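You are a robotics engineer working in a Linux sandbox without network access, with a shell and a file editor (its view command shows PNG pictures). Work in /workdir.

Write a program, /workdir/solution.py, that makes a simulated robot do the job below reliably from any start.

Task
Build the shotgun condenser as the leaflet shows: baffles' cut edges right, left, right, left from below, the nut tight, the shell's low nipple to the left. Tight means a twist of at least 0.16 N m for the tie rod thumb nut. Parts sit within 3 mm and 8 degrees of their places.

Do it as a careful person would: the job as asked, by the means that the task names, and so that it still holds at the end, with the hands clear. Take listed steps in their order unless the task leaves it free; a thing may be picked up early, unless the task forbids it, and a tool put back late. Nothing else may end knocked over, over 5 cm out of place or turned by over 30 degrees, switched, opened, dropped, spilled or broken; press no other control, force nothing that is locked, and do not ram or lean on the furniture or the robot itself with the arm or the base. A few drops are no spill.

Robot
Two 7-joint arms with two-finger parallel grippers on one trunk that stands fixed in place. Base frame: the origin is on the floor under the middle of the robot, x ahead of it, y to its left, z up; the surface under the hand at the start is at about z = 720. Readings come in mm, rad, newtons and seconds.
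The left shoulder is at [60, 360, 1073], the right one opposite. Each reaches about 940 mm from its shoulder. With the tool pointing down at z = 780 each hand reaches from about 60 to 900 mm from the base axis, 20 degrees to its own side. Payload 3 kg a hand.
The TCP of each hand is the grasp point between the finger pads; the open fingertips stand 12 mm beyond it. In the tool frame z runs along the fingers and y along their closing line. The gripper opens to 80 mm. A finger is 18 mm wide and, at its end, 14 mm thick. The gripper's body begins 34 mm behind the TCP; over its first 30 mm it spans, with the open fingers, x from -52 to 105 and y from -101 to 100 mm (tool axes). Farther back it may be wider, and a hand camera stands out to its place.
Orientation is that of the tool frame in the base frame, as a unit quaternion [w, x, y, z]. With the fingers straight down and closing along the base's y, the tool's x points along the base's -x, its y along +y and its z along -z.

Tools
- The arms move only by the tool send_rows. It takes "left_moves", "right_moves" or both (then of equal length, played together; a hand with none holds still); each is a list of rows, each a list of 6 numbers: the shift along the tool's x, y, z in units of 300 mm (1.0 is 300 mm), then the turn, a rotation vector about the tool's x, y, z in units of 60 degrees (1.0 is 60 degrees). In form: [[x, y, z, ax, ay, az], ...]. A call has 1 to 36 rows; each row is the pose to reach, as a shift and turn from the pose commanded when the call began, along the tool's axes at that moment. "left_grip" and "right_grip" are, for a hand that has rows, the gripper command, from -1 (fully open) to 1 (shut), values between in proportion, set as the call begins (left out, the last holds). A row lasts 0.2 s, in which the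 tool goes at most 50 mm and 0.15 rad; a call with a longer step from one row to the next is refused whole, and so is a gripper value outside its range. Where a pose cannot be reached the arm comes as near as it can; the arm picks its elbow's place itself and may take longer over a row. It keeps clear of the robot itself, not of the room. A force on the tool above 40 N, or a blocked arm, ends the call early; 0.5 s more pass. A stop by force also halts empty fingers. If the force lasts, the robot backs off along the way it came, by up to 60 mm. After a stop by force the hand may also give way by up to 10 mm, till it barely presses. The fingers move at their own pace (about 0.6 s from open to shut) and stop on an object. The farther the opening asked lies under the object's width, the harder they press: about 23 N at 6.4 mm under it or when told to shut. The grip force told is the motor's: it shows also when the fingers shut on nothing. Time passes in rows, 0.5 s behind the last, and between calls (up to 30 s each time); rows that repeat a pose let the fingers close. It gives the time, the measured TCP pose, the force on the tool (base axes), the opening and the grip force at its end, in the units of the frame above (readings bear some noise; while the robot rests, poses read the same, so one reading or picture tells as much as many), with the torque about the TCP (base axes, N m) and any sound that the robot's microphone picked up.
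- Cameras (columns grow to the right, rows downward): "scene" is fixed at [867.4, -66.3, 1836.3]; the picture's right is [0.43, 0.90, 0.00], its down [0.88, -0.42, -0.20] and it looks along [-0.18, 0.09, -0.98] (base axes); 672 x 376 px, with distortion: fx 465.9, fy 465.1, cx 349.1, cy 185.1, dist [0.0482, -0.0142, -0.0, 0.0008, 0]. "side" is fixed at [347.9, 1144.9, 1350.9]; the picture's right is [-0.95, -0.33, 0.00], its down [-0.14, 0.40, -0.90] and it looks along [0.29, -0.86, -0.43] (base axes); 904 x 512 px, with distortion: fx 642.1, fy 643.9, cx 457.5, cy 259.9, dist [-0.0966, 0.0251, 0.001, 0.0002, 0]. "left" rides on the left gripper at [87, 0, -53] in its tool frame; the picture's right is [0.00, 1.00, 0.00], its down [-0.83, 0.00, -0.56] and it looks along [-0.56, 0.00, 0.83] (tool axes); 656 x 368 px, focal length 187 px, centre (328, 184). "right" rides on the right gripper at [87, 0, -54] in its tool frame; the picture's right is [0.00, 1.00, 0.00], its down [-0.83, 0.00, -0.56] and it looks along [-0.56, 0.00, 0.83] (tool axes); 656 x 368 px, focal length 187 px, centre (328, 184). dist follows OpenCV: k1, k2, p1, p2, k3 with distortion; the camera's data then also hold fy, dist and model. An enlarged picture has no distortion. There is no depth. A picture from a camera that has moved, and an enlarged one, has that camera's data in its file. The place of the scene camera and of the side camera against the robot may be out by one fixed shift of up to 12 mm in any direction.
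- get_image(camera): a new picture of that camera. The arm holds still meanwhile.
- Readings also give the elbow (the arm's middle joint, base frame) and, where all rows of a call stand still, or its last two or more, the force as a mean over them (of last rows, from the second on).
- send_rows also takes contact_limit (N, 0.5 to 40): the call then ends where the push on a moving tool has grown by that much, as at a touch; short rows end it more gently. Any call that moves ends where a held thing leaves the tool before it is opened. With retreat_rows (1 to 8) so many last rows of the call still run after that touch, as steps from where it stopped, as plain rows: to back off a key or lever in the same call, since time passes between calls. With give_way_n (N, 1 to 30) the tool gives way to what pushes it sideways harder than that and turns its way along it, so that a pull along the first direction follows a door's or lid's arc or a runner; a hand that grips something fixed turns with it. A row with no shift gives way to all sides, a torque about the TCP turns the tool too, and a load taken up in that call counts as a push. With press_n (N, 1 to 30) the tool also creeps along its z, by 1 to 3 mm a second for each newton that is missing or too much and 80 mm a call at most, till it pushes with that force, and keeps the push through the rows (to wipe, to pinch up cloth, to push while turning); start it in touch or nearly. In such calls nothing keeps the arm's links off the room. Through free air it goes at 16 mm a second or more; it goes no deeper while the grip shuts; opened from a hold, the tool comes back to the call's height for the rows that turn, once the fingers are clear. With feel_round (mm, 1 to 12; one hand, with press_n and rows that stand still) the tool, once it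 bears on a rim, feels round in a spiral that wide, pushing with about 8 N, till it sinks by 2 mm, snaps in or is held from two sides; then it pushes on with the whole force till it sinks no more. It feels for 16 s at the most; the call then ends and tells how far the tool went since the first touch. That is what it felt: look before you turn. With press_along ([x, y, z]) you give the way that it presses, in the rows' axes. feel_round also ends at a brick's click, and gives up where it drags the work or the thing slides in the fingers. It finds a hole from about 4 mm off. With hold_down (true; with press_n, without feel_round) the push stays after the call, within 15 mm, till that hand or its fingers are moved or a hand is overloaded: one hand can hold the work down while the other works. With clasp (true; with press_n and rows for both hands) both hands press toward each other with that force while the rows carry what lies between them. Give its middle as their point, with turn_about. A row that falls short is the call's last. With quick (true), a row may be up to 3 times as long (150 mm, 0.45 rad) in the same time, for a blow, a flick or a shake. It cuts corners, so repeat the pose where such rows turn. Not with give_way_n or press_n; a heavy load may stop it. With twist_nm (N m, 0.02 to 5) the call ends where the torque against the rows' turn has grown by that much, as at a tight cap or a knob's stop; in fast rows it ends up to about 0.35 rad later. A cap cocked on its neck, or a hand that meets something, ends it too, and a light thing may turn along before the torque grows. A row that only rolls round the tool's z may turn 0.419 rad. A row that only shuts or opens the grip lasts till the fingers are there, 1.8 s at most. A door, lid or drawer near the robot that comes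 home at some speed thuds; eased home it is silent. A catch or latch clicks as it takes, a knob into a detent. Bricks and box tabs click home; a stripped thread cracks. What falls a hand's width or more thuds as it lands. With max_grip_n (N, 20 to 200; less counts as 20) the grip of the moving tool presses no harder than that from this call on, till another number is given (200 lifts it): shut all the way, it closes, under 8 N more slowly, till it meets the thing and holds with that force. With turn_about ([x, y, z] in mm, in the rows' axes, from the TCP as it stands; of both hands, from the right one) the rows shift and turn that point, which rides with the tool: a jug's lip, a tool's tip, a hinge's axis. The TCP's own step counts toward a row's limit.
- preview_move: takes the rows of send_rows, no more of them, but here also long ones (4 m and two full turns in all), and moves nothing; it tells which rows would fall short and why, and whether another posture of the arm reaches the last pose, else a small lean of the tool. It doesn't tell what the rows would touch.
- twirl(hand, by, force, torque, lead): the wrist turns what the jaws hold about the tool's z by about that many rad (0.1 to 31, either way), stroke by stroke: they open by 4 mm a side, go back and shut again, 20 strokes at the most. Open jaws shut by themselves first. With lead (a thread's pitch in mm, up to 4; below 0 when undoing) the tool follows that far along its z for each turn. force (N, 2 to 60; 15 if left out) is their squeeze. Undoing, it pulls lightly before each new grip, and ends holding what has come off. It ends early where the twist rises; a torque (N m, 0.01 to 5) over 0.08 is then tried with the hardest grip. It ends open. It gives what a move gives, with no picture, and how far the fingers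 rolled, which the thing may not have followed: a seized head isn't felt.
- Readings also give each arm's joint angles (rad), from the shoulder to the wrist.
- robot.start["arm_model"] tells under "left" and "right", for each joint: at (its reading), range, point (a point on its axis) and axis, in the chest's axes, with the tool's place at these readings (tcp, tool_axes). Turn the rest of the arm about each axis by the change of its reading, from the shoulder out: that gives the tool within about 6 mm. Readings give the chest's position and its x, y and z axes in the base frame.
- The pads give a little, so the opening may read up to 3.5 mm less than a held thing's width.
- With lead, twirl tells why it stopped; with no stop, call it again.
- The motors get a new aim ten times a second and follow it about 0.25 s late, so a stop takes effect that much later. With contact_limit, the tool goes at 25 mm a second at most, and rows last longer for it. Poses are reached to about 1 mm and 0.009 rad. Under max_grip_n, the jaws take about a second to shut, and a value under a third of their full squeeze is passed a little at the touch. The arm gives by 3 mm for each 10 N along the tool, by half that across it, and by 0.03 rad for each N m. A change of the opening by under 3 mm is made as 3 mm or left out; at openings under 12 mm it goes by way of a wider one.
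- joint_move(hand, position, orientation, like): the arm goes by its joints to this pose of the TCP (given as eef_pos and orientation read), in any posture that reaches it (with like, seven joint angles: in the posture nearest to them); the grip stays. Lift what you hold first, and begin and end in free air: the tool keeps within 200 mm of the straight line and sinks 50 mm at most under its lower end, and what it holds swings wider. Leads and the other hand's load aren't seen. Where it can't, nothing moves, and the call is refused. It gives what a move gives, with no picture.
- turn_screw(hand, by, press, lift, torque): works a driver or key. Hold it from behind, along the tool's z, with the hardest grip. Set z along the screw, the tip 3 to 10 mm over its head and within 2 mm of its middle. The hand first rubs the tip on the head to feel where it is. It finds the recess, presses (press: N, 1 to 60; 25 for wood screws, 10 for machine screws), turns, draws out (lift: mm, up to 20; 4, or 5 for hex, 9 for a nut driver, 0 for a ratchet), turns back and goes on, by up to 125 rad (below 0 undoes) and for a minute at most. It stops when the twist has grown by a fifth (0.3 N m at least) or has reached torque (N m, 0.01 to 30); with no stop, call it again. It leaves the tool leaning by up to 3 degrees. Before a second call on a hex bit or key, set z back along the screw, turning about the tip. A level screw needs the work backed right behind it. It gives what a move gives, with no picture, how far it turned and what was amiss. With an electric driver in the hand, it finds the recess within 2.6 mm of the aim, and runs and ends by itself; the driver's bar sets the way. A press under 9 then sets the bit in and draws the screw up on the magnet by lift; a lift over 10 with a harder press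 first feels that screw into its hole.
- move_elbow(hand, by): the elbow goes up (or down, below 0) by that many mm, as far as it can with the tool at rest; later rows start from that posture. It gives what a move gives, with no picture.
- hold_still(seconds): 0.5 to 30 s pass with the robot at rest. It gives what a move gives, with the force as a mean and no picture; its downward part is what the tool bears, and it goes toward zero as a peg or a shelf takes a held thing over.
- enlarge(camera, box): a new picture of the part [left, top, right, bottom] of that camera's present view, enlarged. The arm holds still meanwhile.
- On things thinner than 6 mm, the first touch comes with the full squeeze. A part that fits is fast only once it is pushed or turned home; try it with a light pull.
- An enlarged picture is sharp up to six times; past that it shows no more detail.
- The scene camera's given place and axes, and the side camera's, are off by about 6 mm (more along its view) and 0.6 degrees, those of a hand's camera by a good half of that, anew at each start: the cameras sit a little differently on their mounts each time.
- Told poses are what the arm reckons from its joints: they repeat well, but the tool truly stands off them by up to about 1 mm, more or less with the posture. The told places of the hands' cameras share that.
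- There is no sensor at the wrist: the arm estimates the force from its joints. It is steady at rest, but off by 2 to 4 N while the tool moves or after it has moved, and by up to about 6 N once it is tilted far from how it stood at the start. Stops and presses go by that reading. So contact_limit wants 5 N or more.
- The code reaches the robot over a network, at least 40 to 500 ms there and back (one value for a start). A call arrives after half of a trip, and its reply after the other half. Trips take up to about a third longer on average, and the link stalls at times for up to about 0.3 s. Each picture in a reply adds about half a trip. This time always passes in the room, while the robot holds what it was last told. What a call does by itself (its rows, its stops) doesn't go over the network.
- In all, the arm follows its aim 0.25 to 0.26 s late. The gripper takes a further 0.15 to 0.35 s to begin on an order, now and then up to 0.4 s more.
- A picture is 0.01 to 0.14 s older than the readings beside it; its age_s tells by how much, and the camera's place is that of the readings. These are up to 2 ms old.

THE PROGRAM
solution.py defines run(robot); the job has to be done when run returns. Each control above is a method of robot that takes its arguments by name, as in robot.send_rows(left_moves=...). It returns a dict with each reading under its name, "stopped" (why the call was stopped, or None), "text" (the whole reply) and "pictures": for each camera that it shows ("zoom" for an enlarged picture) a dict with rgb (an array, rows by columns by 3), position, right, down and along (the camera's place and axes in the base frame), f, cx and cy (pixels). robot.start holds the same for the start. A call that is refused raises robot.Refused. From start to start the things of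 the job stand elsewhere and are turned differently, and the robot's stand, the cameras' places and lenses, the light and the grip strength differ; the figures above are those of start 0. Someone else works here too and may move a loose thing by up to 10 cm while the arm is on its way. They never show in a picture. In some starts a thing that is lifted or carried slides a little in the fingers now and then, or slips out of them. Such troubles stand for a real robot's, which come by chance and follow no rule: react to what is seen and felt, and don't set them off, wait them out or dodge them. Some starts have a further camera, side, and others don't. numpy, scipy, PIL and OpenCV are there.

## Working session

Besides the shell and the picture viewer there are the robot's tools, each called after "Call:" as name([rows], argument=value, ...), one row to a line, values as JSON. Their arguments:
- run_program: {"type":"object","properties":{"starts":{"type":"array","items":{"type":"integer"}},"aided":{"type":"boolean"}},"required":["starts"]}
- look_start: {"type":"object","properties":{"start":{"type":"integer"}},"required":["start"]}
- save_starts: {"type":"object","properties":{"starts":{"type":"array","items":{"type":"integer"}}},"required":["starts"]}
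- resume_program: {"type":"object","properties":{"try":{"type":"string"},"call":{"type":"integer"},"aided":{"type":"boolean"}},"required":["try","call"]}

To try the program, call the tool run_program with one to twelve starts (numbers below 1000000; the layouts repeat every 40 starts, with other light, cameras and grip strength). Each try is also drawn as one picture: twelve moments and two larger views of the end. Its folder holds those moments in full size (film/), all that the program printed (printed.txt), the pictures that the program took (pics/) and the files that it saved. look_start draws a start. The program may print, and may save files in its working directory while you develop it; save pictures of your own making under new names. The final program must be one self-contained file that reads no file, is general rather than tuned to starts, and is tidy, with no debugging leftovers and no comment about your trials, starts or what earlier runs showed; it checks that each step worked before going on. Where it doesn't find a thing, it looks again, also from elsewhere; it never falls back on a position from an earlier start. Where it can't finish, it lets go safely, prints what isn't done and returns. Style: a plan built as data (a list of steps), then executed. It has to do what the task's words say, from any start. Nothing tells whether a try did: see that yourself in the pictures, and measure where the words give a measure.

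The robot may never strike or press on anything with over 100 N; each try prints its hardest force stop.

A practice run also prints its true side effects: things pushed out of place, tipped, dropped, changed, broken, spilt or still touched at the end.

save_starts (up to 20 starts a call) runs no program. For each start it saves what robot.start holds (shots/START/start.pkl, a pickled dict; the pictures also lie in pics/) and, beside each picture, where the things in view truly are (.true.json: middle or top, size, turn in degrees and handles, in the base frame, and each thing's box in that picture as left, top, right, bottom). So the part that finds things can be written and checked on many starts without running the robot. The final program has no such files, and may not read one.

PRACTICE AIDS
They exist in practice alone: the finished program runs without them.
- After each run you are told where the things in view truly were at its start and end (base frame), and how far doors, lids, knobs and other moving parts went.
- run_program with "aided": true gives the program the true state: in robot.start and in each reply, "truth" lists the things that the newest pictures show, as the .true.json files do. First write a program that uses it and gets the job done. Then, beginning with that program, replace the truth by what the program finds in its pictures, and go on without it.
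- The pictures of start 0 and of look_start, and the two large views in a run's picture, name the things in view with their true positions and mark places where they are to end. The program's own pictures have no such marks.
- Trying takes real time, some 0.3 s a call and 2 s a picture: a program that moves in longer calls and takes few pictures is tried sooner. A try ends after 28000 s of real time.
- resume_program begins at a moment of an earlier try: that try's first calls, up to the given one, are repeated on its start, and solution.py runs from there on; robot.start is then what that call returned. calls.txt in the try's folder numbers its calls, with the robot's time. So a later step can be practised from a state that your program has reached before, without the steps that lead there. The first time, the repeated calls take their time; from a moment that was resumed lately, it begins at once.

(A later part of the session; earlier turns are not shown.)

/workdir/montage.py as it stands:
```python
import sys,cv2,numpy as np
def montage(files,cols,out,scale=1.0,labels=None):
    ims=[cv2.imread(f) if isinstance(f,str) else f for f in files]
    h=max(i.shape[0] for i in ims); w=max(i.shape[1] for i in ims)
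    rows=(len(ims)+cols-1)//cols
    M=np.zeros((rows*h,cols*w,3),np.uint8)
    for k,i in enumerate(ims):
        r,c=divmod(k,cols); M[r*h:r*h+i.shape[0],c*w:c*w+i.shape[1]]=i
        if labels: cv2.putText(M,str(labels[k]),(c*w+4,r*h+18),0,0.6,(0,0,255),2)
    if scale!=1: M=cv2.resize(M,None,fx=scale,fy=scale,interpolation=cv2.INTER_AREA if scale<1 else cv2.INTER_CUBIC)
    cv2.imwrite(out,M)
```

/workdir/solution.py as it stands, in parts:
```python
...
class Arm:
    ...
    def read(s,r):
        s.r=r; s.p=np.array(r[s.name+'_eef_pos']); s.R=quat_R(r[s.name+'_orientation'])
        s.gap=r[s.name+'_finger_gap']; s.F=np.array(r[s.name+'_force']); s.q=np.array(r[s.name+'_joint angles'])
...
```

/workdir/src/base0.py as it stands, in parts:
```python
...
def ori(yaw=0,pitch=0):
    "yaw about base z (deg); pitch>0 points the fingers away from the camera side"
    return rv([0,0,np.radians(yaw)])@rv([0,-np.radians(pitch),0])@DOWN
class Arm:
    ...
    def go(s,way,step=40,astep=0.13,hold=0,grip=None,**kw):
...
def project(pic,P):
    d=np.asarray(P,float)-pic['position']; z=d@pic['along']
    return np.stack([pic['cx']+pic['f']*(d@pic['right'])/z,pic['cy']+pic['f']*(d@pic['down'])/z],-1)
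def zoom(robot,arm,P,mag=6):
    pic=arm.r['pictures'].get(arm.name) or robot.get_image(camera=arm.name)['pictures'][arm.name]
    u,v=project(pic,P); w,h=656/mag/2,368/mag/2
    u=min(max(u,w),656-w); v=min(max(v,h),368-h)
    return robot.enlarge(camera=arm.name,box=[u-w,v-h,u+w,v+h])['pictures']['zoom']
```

Call:
run_program(starts=[1])

```text
start 1: the program ran to its end; ended at 105 s after 87 calls; force stops 0; side effects: none; picture: runs/005_start1/film.png
truly, at the start (base frame, mm): vapour tube middle [715.0, 315.0, 783.0], turned -90.0 degrees; vapour tube middle [715.0, 255.0, 783.0], turned -90.0 degrees; vapour tube middle [715.0, 195.0, 783.0], turned -90.0 degrees; vapour tube middle [715.0, 135.0, 783.0], turned -90.0 degrees; brass spacer middle [529.0, 305.0, 739.0], turned 21.0 degrees; cut baffle middle [635.0, 336.0, 745.0], turned -90.0 degrees; brass spacer middle [627.0, 287.0, 739.0], turned 1.0 degrees; cut baffle middle [635.0, 244.0, 745.0], turned 90.0 degrees; brass spacer middle [660.0, 391.0, 727.0], turned 177.0 degrees; cut baffle middle [635.0, 176.0, 745.0], turned -90.0 degrees; brass spacer middle [557.0, 147.0, 739.0], turned 30.0 degrees; cut baffle middle [635.0, 84.0, 745.0], turned 90.0 degrees; brass spacer middle [563.0, 69.0, 739.0], turned -80.0 degrees; brass tube sheet middle [575.0, -235.0, 747.0], turned -90.0 degrees; condenser shell middle [873.0, -269.0, 747.0], turned -88.0 degrees; inlet cone middle [500.0, -350.0, 766.0], turned -142.0 degrees
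truly, at the end (base frame, mm): vapour tube middle [715.0, 315.0, 783.0], turned -90.0 degrees; vapour tube middle [715.0, 255.0, 783.0], turned -90.0 degrees; vapour tube middle [715.0, 195.0, 783.0], turned -90.0 degrees; vapour tube middle [715.0, 135.0, 783.0], turned -90.0 degrees; brass spacer middle [529.0, 305.0, 739.0], turned 21.0 degrees; cut baffle middle [635.0, 336.0, 745.0], turned -90.0 degrees; brass spacer middle [627.0, 287.0, 739.0], turned 1.0 degrees; cut baffle middle [635.0, 244.0, 745.0], turned 90.0 degrees; brass spacer middle [660.0, 391.0, 727.0], turned 177.0 degrees; cut baffle middle [635.0, 176.0, 745.0], turned -90.0 degrees; brass spacer middle [557.0, 147.0, 739.0], turned 30.0 degrees; cut baffle middle [635.0, 84.0, 745.0], turned 90.0 degrees; brass spacer middle [563.0, 69.0, 739.0], turned -80.0 degrees; brass tube sheet middle [575.0, -235.0, 747.0], turned -90.0 degrees; condenser shell middle [873.0, -269.0, 747.0], turned -88.0 degrees; inlet cone middle [500.0, -350.0, 766.0], turned -142.0 degrees
base want [630.5 -45.  925.6] err [0.04 0.5  0.01] [ 0.0007 -0.0013  0.0039]
base want [577.6 -45.  918.2] err [ 0.1 -0.3  0.1] [-0.002 -0.002  0.   ]
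base want [601.3 -86.  918.2] err [ 0.1  -0.15  0.6 ] [-0.0007 -0.0027  0.    ]
base want [648.7 -86.  918.2] err [ 0.   -0.65  0.  ] [-0.0045  0.0003  0.0027]
base want [601.3  -4.  918.2] err [-0.2  -0.15 -0.4 ] [ 0.0027  0.0007 -0.0018]
base want [625.  -23.7 924.2] err [ 0.4  -0.49 -0.21] [-0.0003 -0.0014 -0.0001]
base want [565.1 -79.6 853. ] err [-0.11 -0.22 -0.17] [-0.0005 -0.0001  0.0019]
base want [ 601.3 -110.   853. ] err [-0.05 -0.12 -0.47] [-0.0002  0.0021  0.0007]
sheet want [ 606.4 -235.   823.4] err [-0.17 -0.1  -0.12] [ 0.     -0.0007  0.    ]
sheet want [ 558.6 -235.   828.1] err [ 0.32 -0.2  -0.44] [0.0018 0.0003 0.0022]
sheet want [ 572.1 -251.2  828.1] err [ 0.25 -0.33  0.26] [-0.0039  0.0013  0.0012]
sheet want [ 569.4 -219.6  828.1] err [ 0.12 -0.43 -0.14] [0.0015 0.0023 0.0005]
nut want [ 613.3 -365.   804.4] err [ 0.45 -0.2   0.18] [0.0005 0.0003 0.0019]
cone want [ 446.  -350.   857.8] err [ 0.24 -0.3   0.15] [-0.0039 -0.0026 -0.0007]
cone want [ 500.  -404.   857.8] err [ 0.2  -0.26 -0.05] [ 0.0005 -0.0002  0.0014]
shell want [ 848. -269.  860.] err [0.4 0.1 0. ] [ 0.    -0.002  0.004]
shell want [ 788.9 -269.   818.2] err [-0.22  0.2   0.08] [-0.0024  0.0007  0.0015]
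shell want [ 860.6 -303.   876.6] err [ 0.18  0.52 -0.3 ] [ 0.0028 -0.0005 -0.0019]
grip want [ 500.    37.7 1017.5] err [-0.6  -0.2   0.04] [-0.0018 -0.0024  0.0045]
grip want [ 500.    37.7 1017.5] err [-0.7  -0.1   0.04] [-0.0018 -0.0024  0.0045]
grip want [ 500.   137.8 1077.4] err [-0.1   0.28 -0.45] [0.0001 0.0007 0.0012]
grip want [ 500.   137.8 1077.4] err [ 0.    0.08 -0.45] [-0.0005 -0.0012  0.0038]
```

```bash
cd /workdir; d=$(ls -d runs/* | tail -1); echo $d; python3 -c "
from montage import *
import pickle
L=pickle.load(open('$d/log.pkl','rb'))
im=[l[-1]['rgb'][:,:,::-1] for l in L]
print([(i,l[0]) for i,l in enumerate(L)])
montage(im[-6:],3,'v/a.png')
k=[2,3,12,13,18,19,24,25,26,27,28,29]
montage([im[i] for i in k],3,'v/b.png',labels=k)
"
```

```text
runs/005_start1
[(0, 'base'), (1, 'rod'), (2, 'base'), (3, 'rod'), (4, 'base'), (5, 'rod'), (6, 'base'), (7, 'rod'), (8, 'base'), (9, 'rod'), (10, 'base'), (11, 'rod'), (12, 'base'), (13, 'rod'), (14, 'base'), (15, 'rod'), (16, 'sheet'), (17, 'nut'), (18, 'sheet'), (19, 'nut'), (20, 'sheet'), (21, 'nut'), (22, 'sheet'), (23, 'nut'), (24, 'nut'), (25, 'cone'), (26, 'cone'), (27, 'shell'), (28, 'shell'), (29, 'shell'), (30, 'grip'), (31, 'grip'), (32, 'tip'), (33, 'grip'), (34, 'grip'), (35, 'own')]
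```

View /workdir/v/a.png

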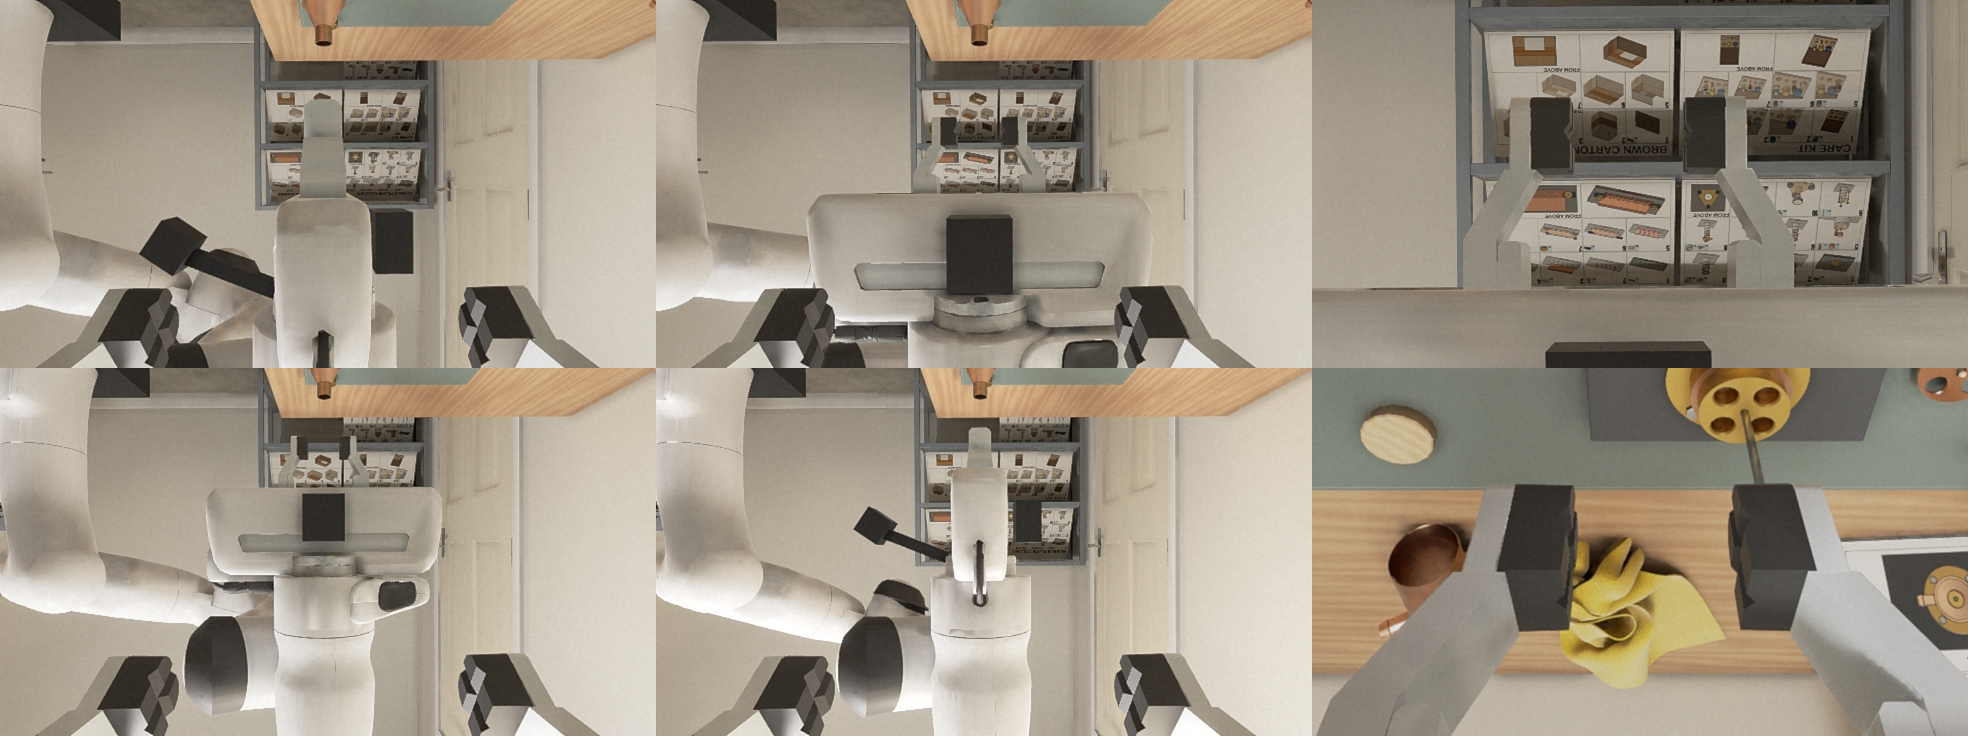

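View /workdir/v/b.png

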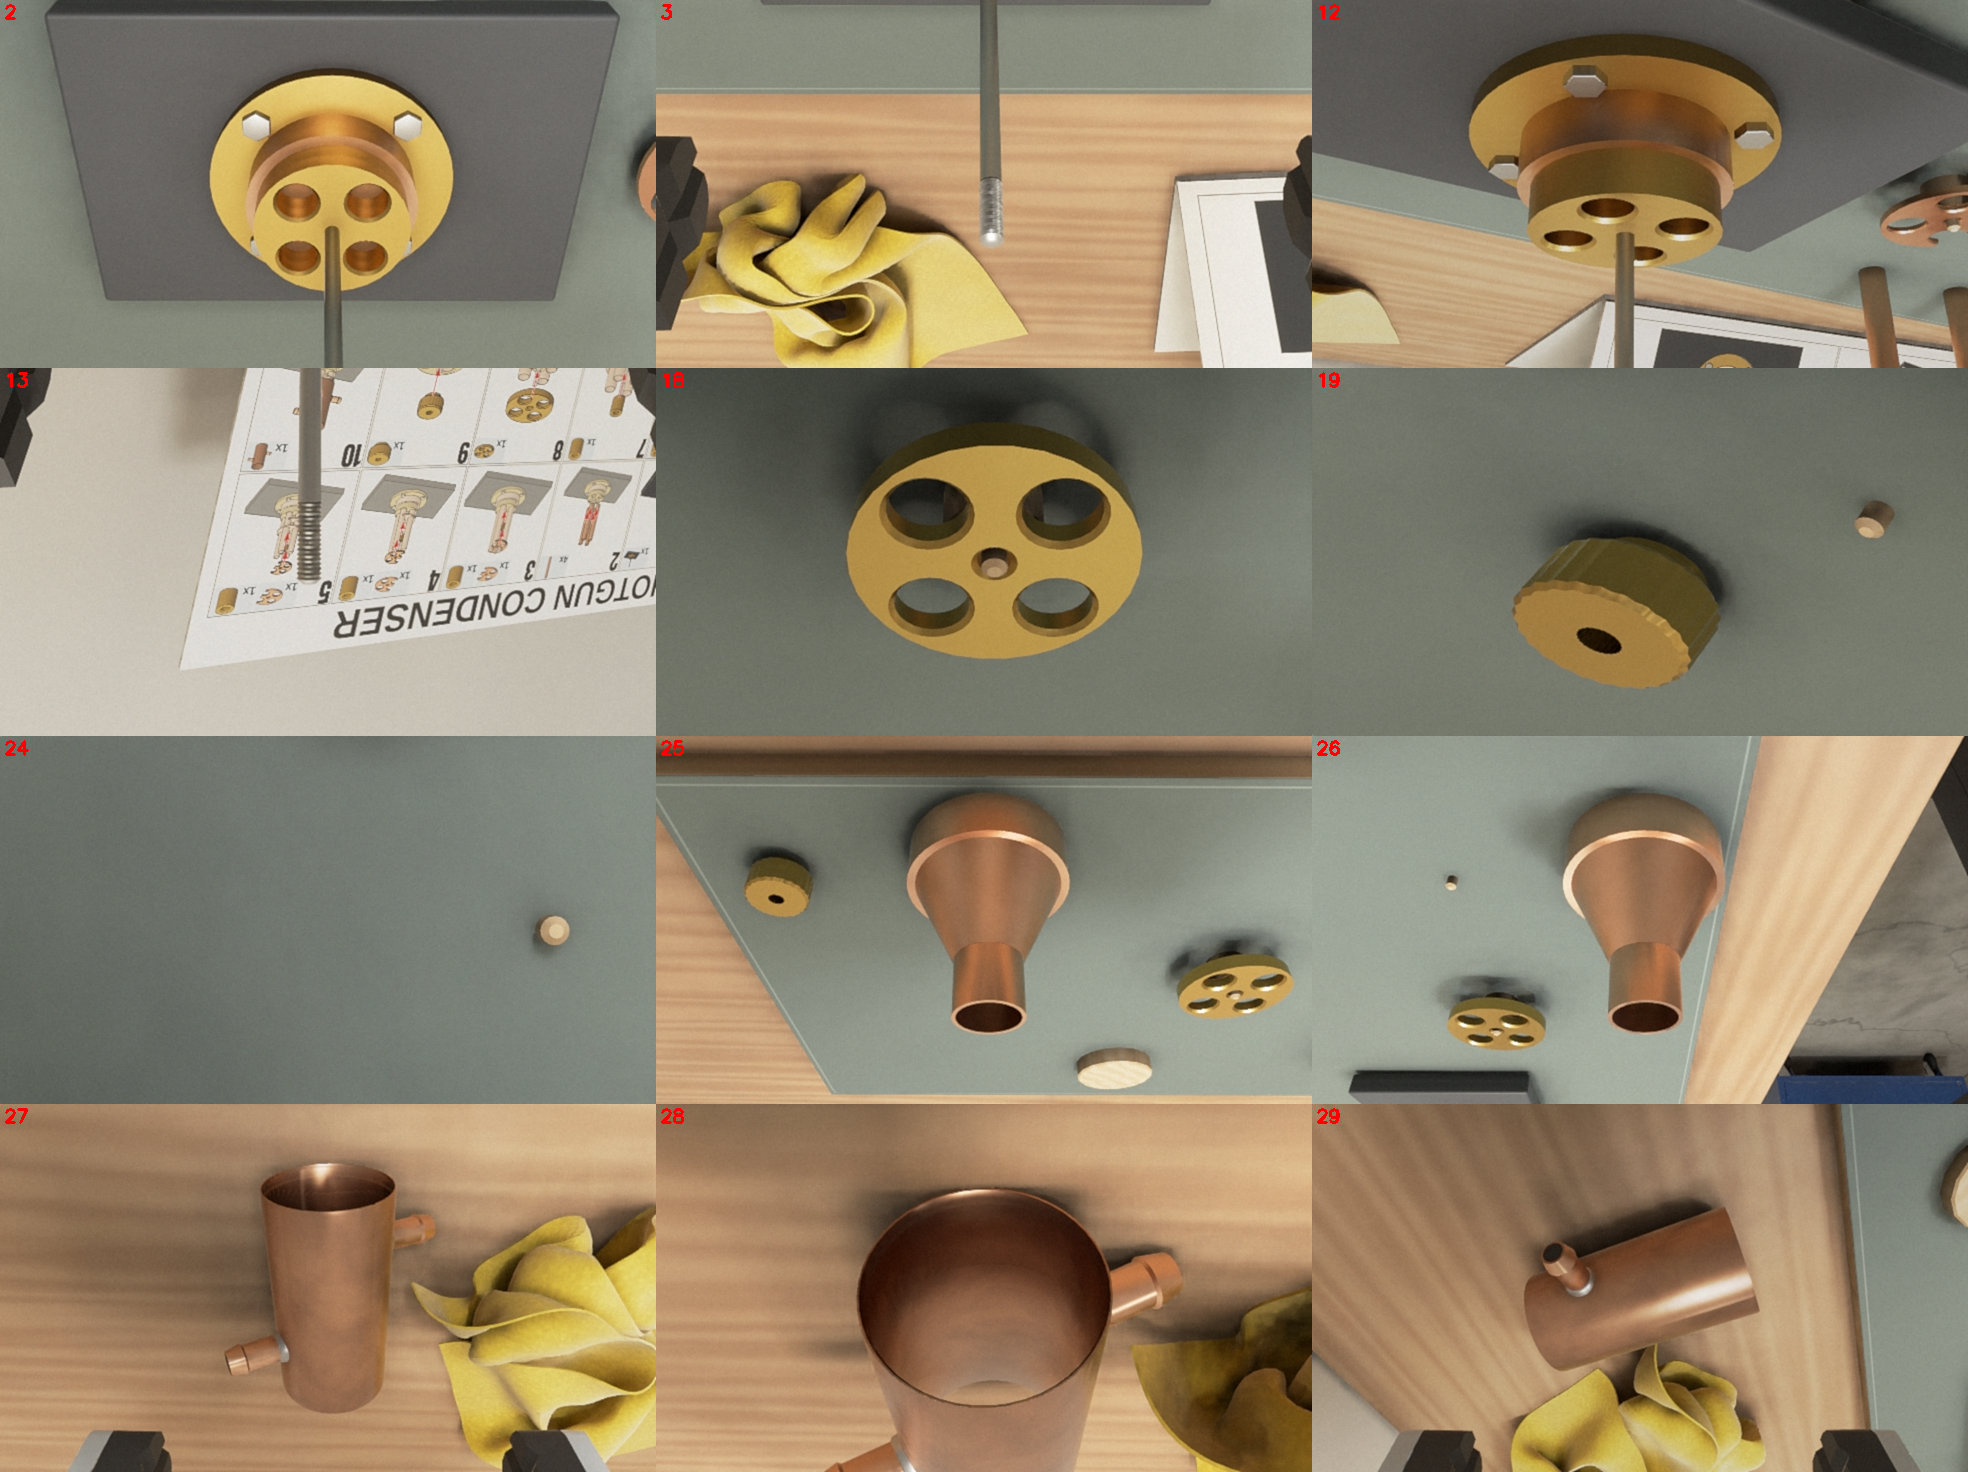

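```bash
cd /workdir; cat > geo.py <<'E'
import numpy as np, cv2, pickle
from scipy.spatial.transform import Rotation as Rot
from scipy.ndimage import map_coordinates, gaussian_filter
def rv(v): return Rot.from_rotvec(v).as_matrix()
class View:
    def __init__(s,pic):
        s.C0=np.array(pic['position'],float); A=np.array([pic['right'],pic['down'],pic['along']],float)
        u,_,vt=np.linalg.svd(A); s.A0=u@vt
        s.f=pic['f']; s.c=np.array([pic['cx'],pic['cy']]); s.rgb=pic['rgb']
        s.im=cv2.GaussianBlur(s.rgb.astype(np.float32),(0,0),0.8); s.set(np.zeros(6))
    def set(s,d):
        s.C=s.C0+s.A0.T@d[:3]; s.A=rv(d[3:]/100).T@s.A0; return s
    def proj(s,P):
        d=(np.asarray(P,float)-s.C)@s.A.T; return s.c+s.f*d[...,:2]/d[...,2:]
    def ray(s,uv):
        d=np.append((np.array(uv,float)-s.c)/s.f,1)@s.A; return d/np.linalg.norm(d)
    def hit(s,uv,z):
        d=s.ray(uv); return s.C+d*(z-s.C[2])/d[2]
def ring(c,r,n=60,a0=0,a1=2*np.pi):
    a=np.linspace(a0,a1,n,endpoint=False); return np.asarray(c,float)+r*np.stack([np.cos(a),np.sin(a),0*a],1)
def arc(v,c,r,near=True,half=1.3,n=40):
    a=np.arctan2(v.C[1]-c[1],v.C[0]-c[0])+(0 if near else np.pi); return ring(c,r,n,a-half,a+half)
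def seg(a,b,n=30): return np.linspace(np.asarray(a,float),np.asarray(b,float),n)
def sides(v,a,b,r,n=30,r2=None):
    a=np.asarray(a,float);b=np.asarray(b,float); u=(b-a)/np.linalg.norm(b-a); w=v.C-a; w=w-u*(w@u); d=np.linalg.norm(w); w/=d; t=np.cross(u,w)
    r2=r if r2 is None else r2
    return [seg(a+r*(w*r/d+k*t*np.sqrt(1-(r/d)**2)),b+r2*(w*r2/d+k*t*np.sqrt(1-(r2/d)**2)),n) for k in(-1,1)]
def pn(v,curves):
    P=[v.proj(c) for c in curves]; T=np.concatenate([np.gradient(p,axis=0) for p in P]); T/=np.linalg.norm(T,axis=1,keepdims=True)+1e-9
    return np.concatenate(P),np.stack([T[:,1],-T[:,0]],1)
def edges(v,P,N,reach):
    t=np.arange(-reach-1,reach+1.01,0.5); Q=(P[:,None]+N[:,None]*t[:,None]).astype(np.float32)
    Tn=np.stack([-N[:,1],N[:,0]],1).astype(np.float32)[:,None]
    S=sum(cv2.remap(v.im,Q[...,0]+k*Tn[...,0],Q[...,1]+k*Tn[...,1],cv2.INTER_LINEAR,borderMode=cv2.BORDER_REPLICATE) for k in(-1,0,1))/3
    G=np.linalg.norm(S[:,2:]-S[:,:-2],axis=2); t=t[1:-1]
    pk=(G[:,1:-1]>=G[:,2:])&(G[:,1:-1]>G[:,:-2])
    sc=pk*np.minimum(G[:,1:-1],15)*np.exp(-0.5*(t[1:-1]/reach*1.5)**2)
    k=sc.argmax(1)+1; i=np.arange(len(P)); a,b,c=G[i,k-1],G[i,k],G[i,k+1]
    off=t[k]+0.25*(a-c)/np.minimum(a-2*b+c,-1e-6)
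    h,w=v.im.shape[:2]; ok=(P[:,0]>2)&(P[:,0]<w-3)&(P[:,1]>2)&(P[:,1]<h-3)&(sc.max(1)>0)
    return np.where(ok,off,0),np.clip((b-2)/6,0,1)*ok
def fit(views,model,x,sig,reaches=(12,8,5,3,2,2)):
    x=np.array(x,float); x0=x.copy(); sig=np.array(sig,float); free=np.nonzero(sig>0)[0]
    for reach in reaches:
        T=[]
        for i,v in enumerate(views):
            P,N=pn(v,model(x,i,v)); o,w=edges(v,P,N,reach); T.append((P+N*o[:,None],N,w))
        Q,N,W=[np.concatenate(a) for a in zip(*T)]
        res=lambda x:((np.concatenate([v.proj(np.concatenate(model(x,i,v))) for i,v in enumerate(views)])-Q)*N).sum(1)
        r=res(x); J=np.stack([(res(x+1e-3*np.eye(len(x))[k])-r)/1e-3 for k in free],1); d=np.zeros(len(free))
        for it in range(8):
            e=r+J@d; w=W/(1+(e/(reach/4))**2)**2
            H=(J.T*w)@J/4+np.diag(1/sig[free]**2); d=-np.linalg.solve(H,(J.T*w)@r/4+(x-x0)[free]/sig[free]**2)
        x[free]+=d
    e=res(x); sd=np.zeros(len(x)); sd[free]=np.sqrt(np.diag(np.linalg.inv(H)))
    return x,sd,(np.mean(W*(abs(e)<1)),np.median(abs(e[W>0.5])))
def draw(v,curves,k=1):
    im=cv2.resize(v.rgb[:,:,::-1],None,fx=k,fy=k,interpolation=cv2.INTER_CUBIC).copy()
    for p in v.proj(np.concatenate(curves)):
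        if abs(p).max()<5000: cv2.circle(im,(int((p[0]+.5)*k*8-4),int((p[1]+.5)*k*8-4)),6,(255,0,0),-1,cv2.LINE_AA,3)
    return im
def tri(vs,uvs):
    A=0;b=0
    for v,uv in zip(vs,uvs):
        d=v.ray(uv); M=np.eye(3)-np.outer(d,d); A=A+M; b=b+M@v.C
    return np.linalg.solve(A,b)
E
cat > g1.py <<'E'
from geo import *
from montage import montage
np.set_printoptions(precision=2,suppress=True,linewidth=150)
L=pickle.load(open('runs/005_start1/log.pkl','rb'))
V=[View(l[-1]) for l in L]
print(tri([V[2],V[12]],[(331,228),(312,235)]), tri([V[3],V[13]],[(335,238),(309,580-368)]))
print(tri([V[2],V[12]],[(256,126),(273,84)]))
for uv in((46,16),(620,16),(106,300),(555,300)): print(V[2].hit(uv,744))
def base(x,v):
    c=np.array([x[0],x[1],0]); z=lambda h:c+[0,0,h]; R=rv([0,0,x[2]/100])
    zt,rp,hp,rh,zc,rc,zf,rf=x[3:11]
    cur=[ring(z(zt),rp,80),arc(v,z(zc),rc,half=1.6),arc(v,z(zf),rf,half=1.7,n=60)]
    cur+=[ring(z(zt)+R@[a*hp,b*hp,0],rh,30) for a in(-1,1) for b in(-1,1)]
    return cur
vs=V[0:16:2]
x0=[625,-45,0,774,25,11,7.5,762,29,748,39]
# per view 2D search
def snap(v,cur,rad=40):
    P,N=pn(v,cur); gx=cv2.Sobel(v.im,-1,1,0)/8; gy=cv2.Sobel(v.im,-1,0,1)/8
    best=(-1,)
    for du in range(-rad,rad+1,2):
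        for dv in range(-rad,rad+1,2):
            u=np.clip(P[:,0]+du,0,655).astype(int); w=np.clip(P[:,1]+dv,0,367).astype(int)
            s=np.minimum(np.linalg.norm(gx[w,u]*N[:,:1]+gy[w,u]*N[:,1:],axis=1),8).mean()
            if s>best[0]: best=(s,du,dv)
    return best
U=[]
for v in vs:
    cur=base(x0,v); b=snap(v,[cur[0]]+cur[3:]); U.append(v.proj([x0[0],x0[1],x0[3]])+b[1:]); print(b)
from scipy.optimize import least_squares
r=least_squares(lambda y:np.concatenate([v.set(y[3:]).proj(y[:3])-u for v,u in zip(vs,U)]+[y[3:6]/3,y[6:]/0.5]),[625,-45,774,0,0,0,0,0,0])
print(r.x,r.fun)
x0[0],x0[1],x0[3]=r.x[:3]
m=lambda x,i,v:base(x,v.set(x[11:17]))
x,sd,q=fit(vs,m,list(x0)+list(r.x[3:]),[5]*17,(8,8,6,5,4,3,2,2))
print(x,sd,q,sep='\n')
# per-view refit for kinematic error
for v in vs:
    y,sd,q=fit([v],m,x,[5,5,2,5]+[0]*13,(3,2,2)); print(y[:4]-x[:4],sd[:4],q)
montage([draw(vs[i],m(x,i,vs[i])) for i in (1,3,6,7)],2,'v/a.png')
np.save('x5.npy',x)
E
python3 g1.py
```

```text
[634.99 -44.06 782.34] [634.64 -43.68 885.95]
[611.33 -68.34 757.67]
[ 579.25 -135.01  744.  ]
[579.32  48.11 744.  ]
[ 701.03 -136.2   744.  ]
[700.99  48.2  744.  ]
(np.float64(5.882754791750728), 4, 40)
(np.float64(5.359140401298066), 4, -14)
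(np.float64(7.148802192354881), -24, 32)
(np.float64(5.673715421886816), -24, 2)
(np.float64(6.901724093451346), 32, 32)
(np.float64(5.964998417511254), 38, 14)
(np.float64(4.736157961156949), -14, 40)
(np.float64(5.668995187815683), -34, 38)
[633.45 -44.97 778.26   1.82  -9.95  10.02  -4.05  -1.28   0.4 ] [ -0.3   -7.24   0.02  46.24   4.01 -10.53   3.01  -2.61  -4.17 -10.63  -6.37  -5.8   -0.52  -1.45   3.62  -5.83   0.61  -3.32   3.34  -8.09  -2.57
   0.81]
[634.88 -45.12   0.79 780.51  24.58  11.23   6.74 755.05  27.93 749.18  41.15  -1.05  -1.     5.35   0.32  -0.07   0.17]
[0.08 0.05 0.53 0.27 0.19 0.09 0.07 0.32 0.23 0.37 0.32 0.31 0.59 1.67 0.22 0.14 0.28]
(np.float32(0.68565595), np.float64(0.3916475574867566))
[-0.11  0.25  0.18  0.11] [0.13 0.09 0.98 0.52] (np.float32(0.6315813), np.float64(0.45368339146793435))
[ 0.04 -0.06  0.1   0.25] [0.11 0.08 1.03 0.22] (np.float32(0.7471074), np.float64(0.3132869854454228))
[-0.   -0.    0.29  0.3 ] [0.09 0.1  1.13 0.23] (np.float32(0.7044729), np.float64(0.3056717095020858))
[ 0.05 -0.06  0.2   0.37] [0.09 0.1  1.01 0.24] (np.float32(0.6662855), np.float64(0.30538916785516457))
[-0.16  0.17  0.32  0.35] [0.09 0.1  0.93 0.21] (np.float32(0.7316123), np.float64(0.25132332591856443))
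[-0.02 -0.04  0.38  0.18] [0.09 0.11 0.94 0.34] (np.float32(0.6859115), np.float64(0.37098161895103554))
[ 0.06 -0.05  0.27 -0.08] [0.1  0.08 1.1  0.08] (np.float32(0.7540531), np.float64(0.19306393407236228))
[-0.06 -0.04 -0.11  0.05] [0.08 0.1  1.23 0.08] (np.float32(0.7271124), np.float64(0.1861161056349739))
```

View /workdir/v/a.png

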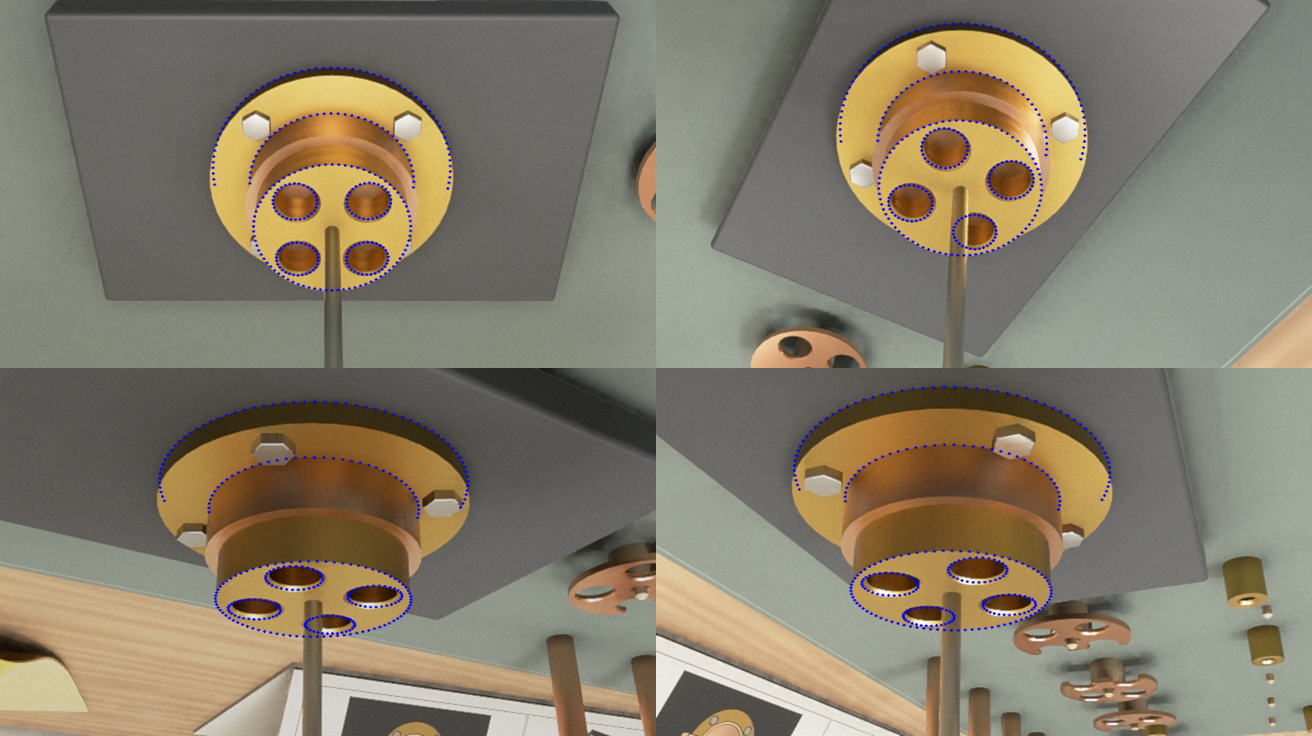

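```bash
cd /workdir; cat > g2.py <<'E'
from geo import *
from montage import montage
np.set_printoptions(precision=2,suppress=True,linewidth=150)
L=pickle.load(open('runs/005_start1/log.pkl','rb'))
V=[View(l[-1]) for l in L]
x5=np.load('x5.npy')
for v in V: v.set(x5[11:17])
print('rodtip',tri([V[3],V[13]],[(335,238),(309,580-368)]),'thread',tri([V[3],V[13]],[(335,177),(309,503-368)]))
P=dict(x=634.9,y=-45.1,zt=780.5,rp=24.7,hp=11.2,rh=7.5,ri=6.7,ch=0.8,zc=768.5,rc=28,zf=755,rf=41,zp=749,px=60,py=90,rr=2.3,
 sx=575,sy=-235,sz=750,sr=24.7,st=6,srh=7.5,sri=6.7,sch=.8,src=3.7,
 c0=x5[11],c1=x5[12],c2=x5[13],c3=x5[14],c4=x5[15],c5=x5[16])
K=list(P)
ids=list(range(0,16,2))+[16,18,20,22]
def m(x,i,v):
    p=type('P',(),dict(zip(K,x))); v.set(x[-6:])
    if i<8:
        z=lambda h:np.array([p.x,p.y,h])
        cur=[ring(z(p.zt),p.rp,80),arc(v,z(p.zc),p.rc,half=1.6),arc(v,z(p.zc),p.rp,half=1.2),arc(v,z(p.zf),p.rc,half=1.2),arc(v,z(p.zf),p.rf,half=1.7,n=60),arc(v,z(p.zp),p.rf,half=1.2)]
        for a in(-1,1):
            for b in(-1,1):
                c=z(p.zt)+[a*p.hp,b*p.hp,0]
                cur+=[arc(v,c,p.rh,True,1.7,20),arc(v,c,p.rh,False,1.4,14),arc(v,c-[0,0,p.ch],p.ri,False,1.2,14)]
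            cur+=[seg(z(p.zp)+[a*p.px,-80,0],z(p.zp)+[a*p.px,80,0]),seg(z(p.zp)+[-50,a*p.py,0],z(p.zp)+[50,a*p.py,0])]
        cur+=sides(v,z(785),z(820),p.rr,10)
    else:
        z=lambda h:np.array([p.sx,p.sy,h])
        cur=[ring(z(p.sz),p.sr,80),arc(v,z(p.sz-p.st),p.sr,half=1.2),ring(z(p.sz),p.src,20)]
        for a in(-1,1):
            for b in(-1,1):
                c=z(p.sz)+[a*p.hp,b*p.hp,0]
                cur+=[ring(c,p.srh,30),arc(v,c-[0,0,p.sch],p.sri,False,1.2,14)]
    return cur
vs=[V[i] for i in ids]
x,sd,q=fit(vs,m,list(P.values()),[5]*len(P),(6,5,4,3,3,2,2,2))
print({k:(round(float(a),2),round(float(b),2)) for k,a,b in zip(K,x,sd)},q)
np.save('cam5.npy',x[-6:])
for v in V: v.set(x[-6:])
print('rodtip',tri([V[3],V[13]],[(335,238),(309,580-368)]))
montage([draw(vs[i],m(x,i,vs[i])) for i in (1,6,8,9)],2,'v/a.png')
montage([V[i].rgb[:,:,::-1] for i in (17,21,23,15)],2,'v/b.png')
E
python3 g2.py
```

```text
rodtip [635.02 -44.94 881.41] thread [634.14 -45.14 868.28]
{'x': (635.06, 0.05), 'y': (-45.06, 0.03), 'zt': (780.56, 0.08), 'rp': (25.08, 0.11), 'hp': (11.02, 0.06), 'rh': (7.44, 0.04), 'ri': (6.53, 0.08), 'ch': (1.21, 0.11), 'zc': (768.46, 0.1), 'rc': (28.48, 0.12), 'zf': (754.42, 0.14), 'rf': (42.06, 0.17), 'zp': (748.29, 0.16), 'px': (59.19, 0.26), 'py': (89.31, 0.37), 'rr': (2.38, 0.08), 'sx': (575.07, 0.03), 'sy': (-235.07, 0.03), 'sz': (750.29, 0.09), 'sr': (24.95, 0.15), 'st': (5.99, 0.11), 'srh': (7.66, 0.05), 'sri': (6.66, 0.09), 'sch': (1.04, 0.12), 'src': (3.91, 0.06), 'c0': (-2.53, 0.08), 'c1': (-1.3, 0.13), 'c2': (1.45, 0.94), 'c3': (0.26, 0.05), 'c4': (0.54, 0.04), 'c5': (-0.19, 0.07)} (np.float32(0.8200628), np.float64(0.2770044856636257))
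rodtip [634.7  -45.3  883.39]
```

View /workdir/v/a.png

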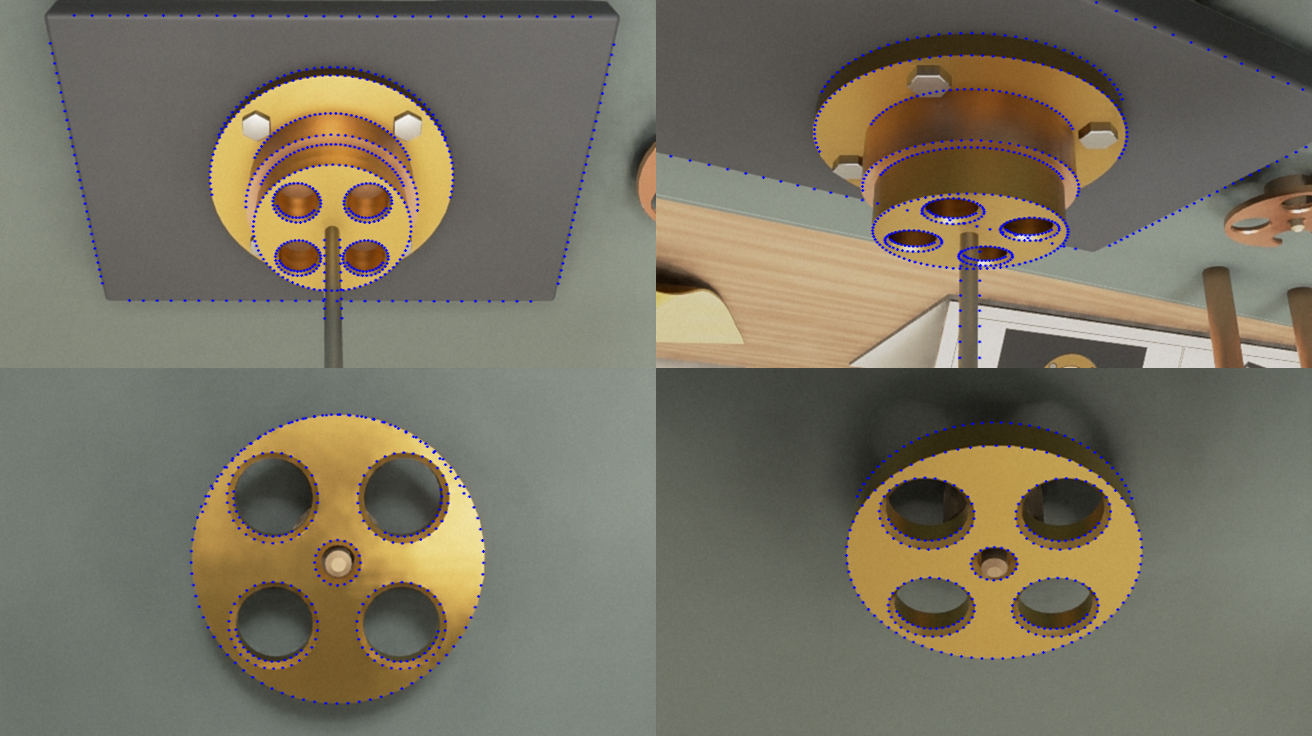

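View /workdir/v/b.png

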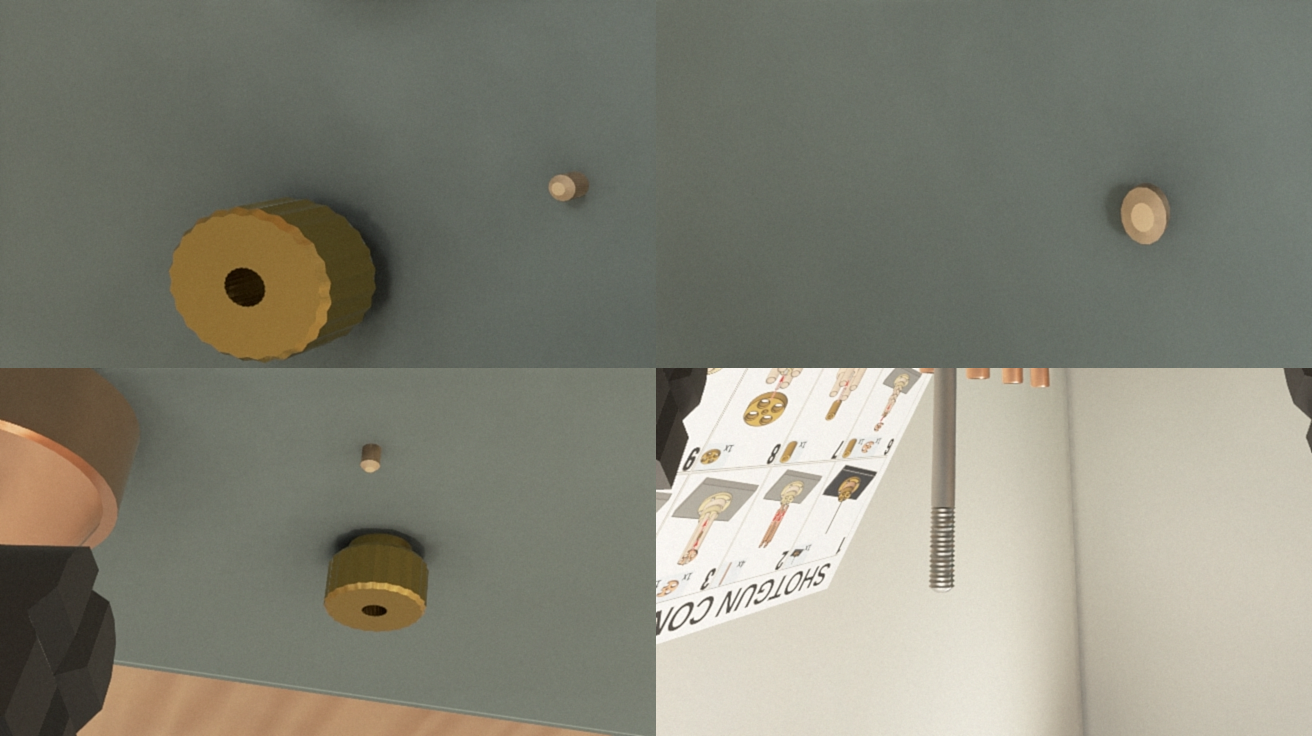

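```bash
cd /workdir; cat >> src/base0.py <<'E'
def G(gap): return 1-gap/40
def settle(a,p,R,tol=0.12,**kw):
    p=np.array(p,float)
    r=a.go([(p,R)],hold=1,**kw)
    for i in range(3):
        e=p-a.p
        if np.linalg.norm(e)<tol or r['stopped']: break
        r=a.go([(a.cp+e,a.cR)],hold=1)
        print('   settle',e.round(2),'->',(p-a.p).round(2))
    return r
def szoom(robot,cam,P,mag=6):
    pic=robot.start['pictures'][cam]; H,W=pic['rgb'].shape[:2]
    u,v=project(pic,P); w,h=W/mag/2,H/mag/2
    u=min(max(u,w),W-w); v=min(max(v,h),H-h)
    return robot.enlarge(camera=cam,box=[u-w,v-h,u+w,v+h])['pictures']['zoom']
E
cat src/base0.py - > solution.py <<'E'
def run(robot):
    L=Arm(robot,'left'); R=Arm(robot,'right')
    B=np.array([635,-45,0.])
    log=[]
    def snap(n,P,mag=3):
        log.append((n,'left',L.p,L.R,L.q,zoom(robot,L,P,mag)))
    def obs(n,z=830,mag=3):
        log.append((n,'right',R.p,R.R,R.q,zoom(robot,R,B+[0,0,z],mag)))
    def st(n): print(n,L.r['clock'],L.p,'F',L.F,'gap',L.gap,L.r['left_finger_force'],L.r['stopped'],[l for l in L.r['text'].split('\n') if 'sound' in l or 'hear' in l])
    O=ori(90,40); R.go([(B+[0,-300,1000],ori(90)),(B+[0,0,830]-O@np.array([-0.56,0,0.83])*300-O@np.array([87,0,-53.]),O)])
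    for k,(a,b,yaw) in enumerate(((1,1,45),(-1,-1,45),(1,-1,-45),(-1,1,-45))):
        T=np.array([715,135+60*k,835.]); O=ori(0)
        L.go([(T+[0,0,60],O)],grip=G(26))
        settle(L,T+[0,0,-2],O); 
        if k==0: snap('pre',T)
        L.go([(L.cp,O)],grip=1); st('grip')
        L.go([(T+[0,0,30],O)],step=10); st('lift')
        H=B+[11*a,11*b,780+101]; O=ori(yaw)
        L.go([(T+[0,0,130],ori(0)),(H+[0,0,80]+[0,0,0]+np.array([a,b,0])*0,O)]) if False else L.go([(T+[0,0,175],ori(0)),(H+[0,0,125],O)])
        settle(L,H+[0,0,3],O); st('over'); snap('over',H-[0,0,100],4); 
        if k==3: snap('top',L.p,3)
        L.go([(L.cp+[0,0,-20],O)],step=2,contact_limit=6); st('in')
        if k in(0,3): obs('in')
        L.go([(L.cp,O)],grip=G(17)); st('open')
        L.go([(L.cp+[0,0,60],O)],step=20)
    obs('tubes')
    sp=[(563,69),(557,147),(529,305)]
    for k in range(2):
        T=np.array([*sp[k],747.]); O=ori(0)
        L.go([(np.array([*T[:2],930]),O),(T+[0,0,30],O)],grip=G(26))
        settle(L,T+[0,0,2],O)
        L.go([(L.cp,O)],grip=1); st('grip sp')
        H=B+[0,0,883+17]
        L.go([(np.array([*T[:2],930]),O),(H+[0,0,30],O)])
        settle(L,H+[0,0,3],O); st('over'); snap('over sp',H-[0,0,15],4)
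        L.go([(L.cp+[0,0,-12],O)],step=2,contact_limit=6); st('in')
        L.go([(L.cp,O)],grip=G(22)); st('open'); print(L.r['text'])
        L.go([(L.cp+[0,0,40],O)],step=20); obs('sp')
        T=np.array([635,(175,95)[k],745.]); O=ori(-90)
        T=np.array([635,(175,95)[k]-(10 if k==0 else 0),745.])
        L.go([(np.array([*T[:2],930]),O),(T+[0,0,60],O)],grip=G(62)); snap('baffle',T,3)
        settle(L,T+[0,0,6],O)
        L.go([(L.cp,O)],grip=1); st('grip bf')
        L.go([(T+[0,0,30],O)],step=10)
        H=B+[0,0,883+7]
        L.go([(np.array([*T[:2],930]),O),(H+[0,0,30],O)])
        settle(L,H+[0,0,3],O); st('over'); snap('over bf',H-[0,0,10],2.5)
        L.go([(L.cp+[0,0,-35],O)],step=2,contact_limit=6); st('in'); obs('bf in')
        L.go([(L.cp,O)],grip=G(62)); st('open')
        L.go([(L.cp+[0,0,60],O)],step=20); obs('bf')
    pickle.dump(log,open('log.pkl','wb'))
E
python3 - <<'E'
from geo import *
L=pickle.load(open('/workdir/runs/004_start1/log.pkl','rb'))
v=View(L[5][-1]); print(v.hit((1613-1312,544-368),749),v.hit((1895-1312,542-368),749),v.hit((1661-1312,544-368),746))
E
```

```text
[632.57209367  87.51351997 749.        ] [632.00280135 165.94208189 749.        ] [632.73329369 100.96807633 746.        ]
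```

```bash
cd /workdir; python3 - <<'E'
s=open('solution.py').read()
s=s.replace("T=np.array([635,(175,95)[k]-(10 if k==0 else 0),745.])","T=np.array([635,(170,90)[k],745.])")
open('solution.py','w').write(s)
E
cat > show.py <<'E'
import sys,glob,pickle
from montage import *
d=sys.argv[1] if sys.argv[1]!='-' else sorted(glob.glob('runs/*'))[-1]
L=pickle.load(open(d+'/log.pkl','rb'))
k=eval(sys.argv[2]) if len(sys.argv)>2 else range(len(L))
cols=int(sys.argv[3]) if len(sys.argv)>3 else 4
montage([L[i][-1]['rgb'][:,:,::-1] for i in k],cols,'v/a.png',scale=float(sys.argv[4]) if len(sys.argv)>4 else 0.7,labels=[f'{i} {L[i][0]}' for i in k])
E
```

```text
(no output)
```

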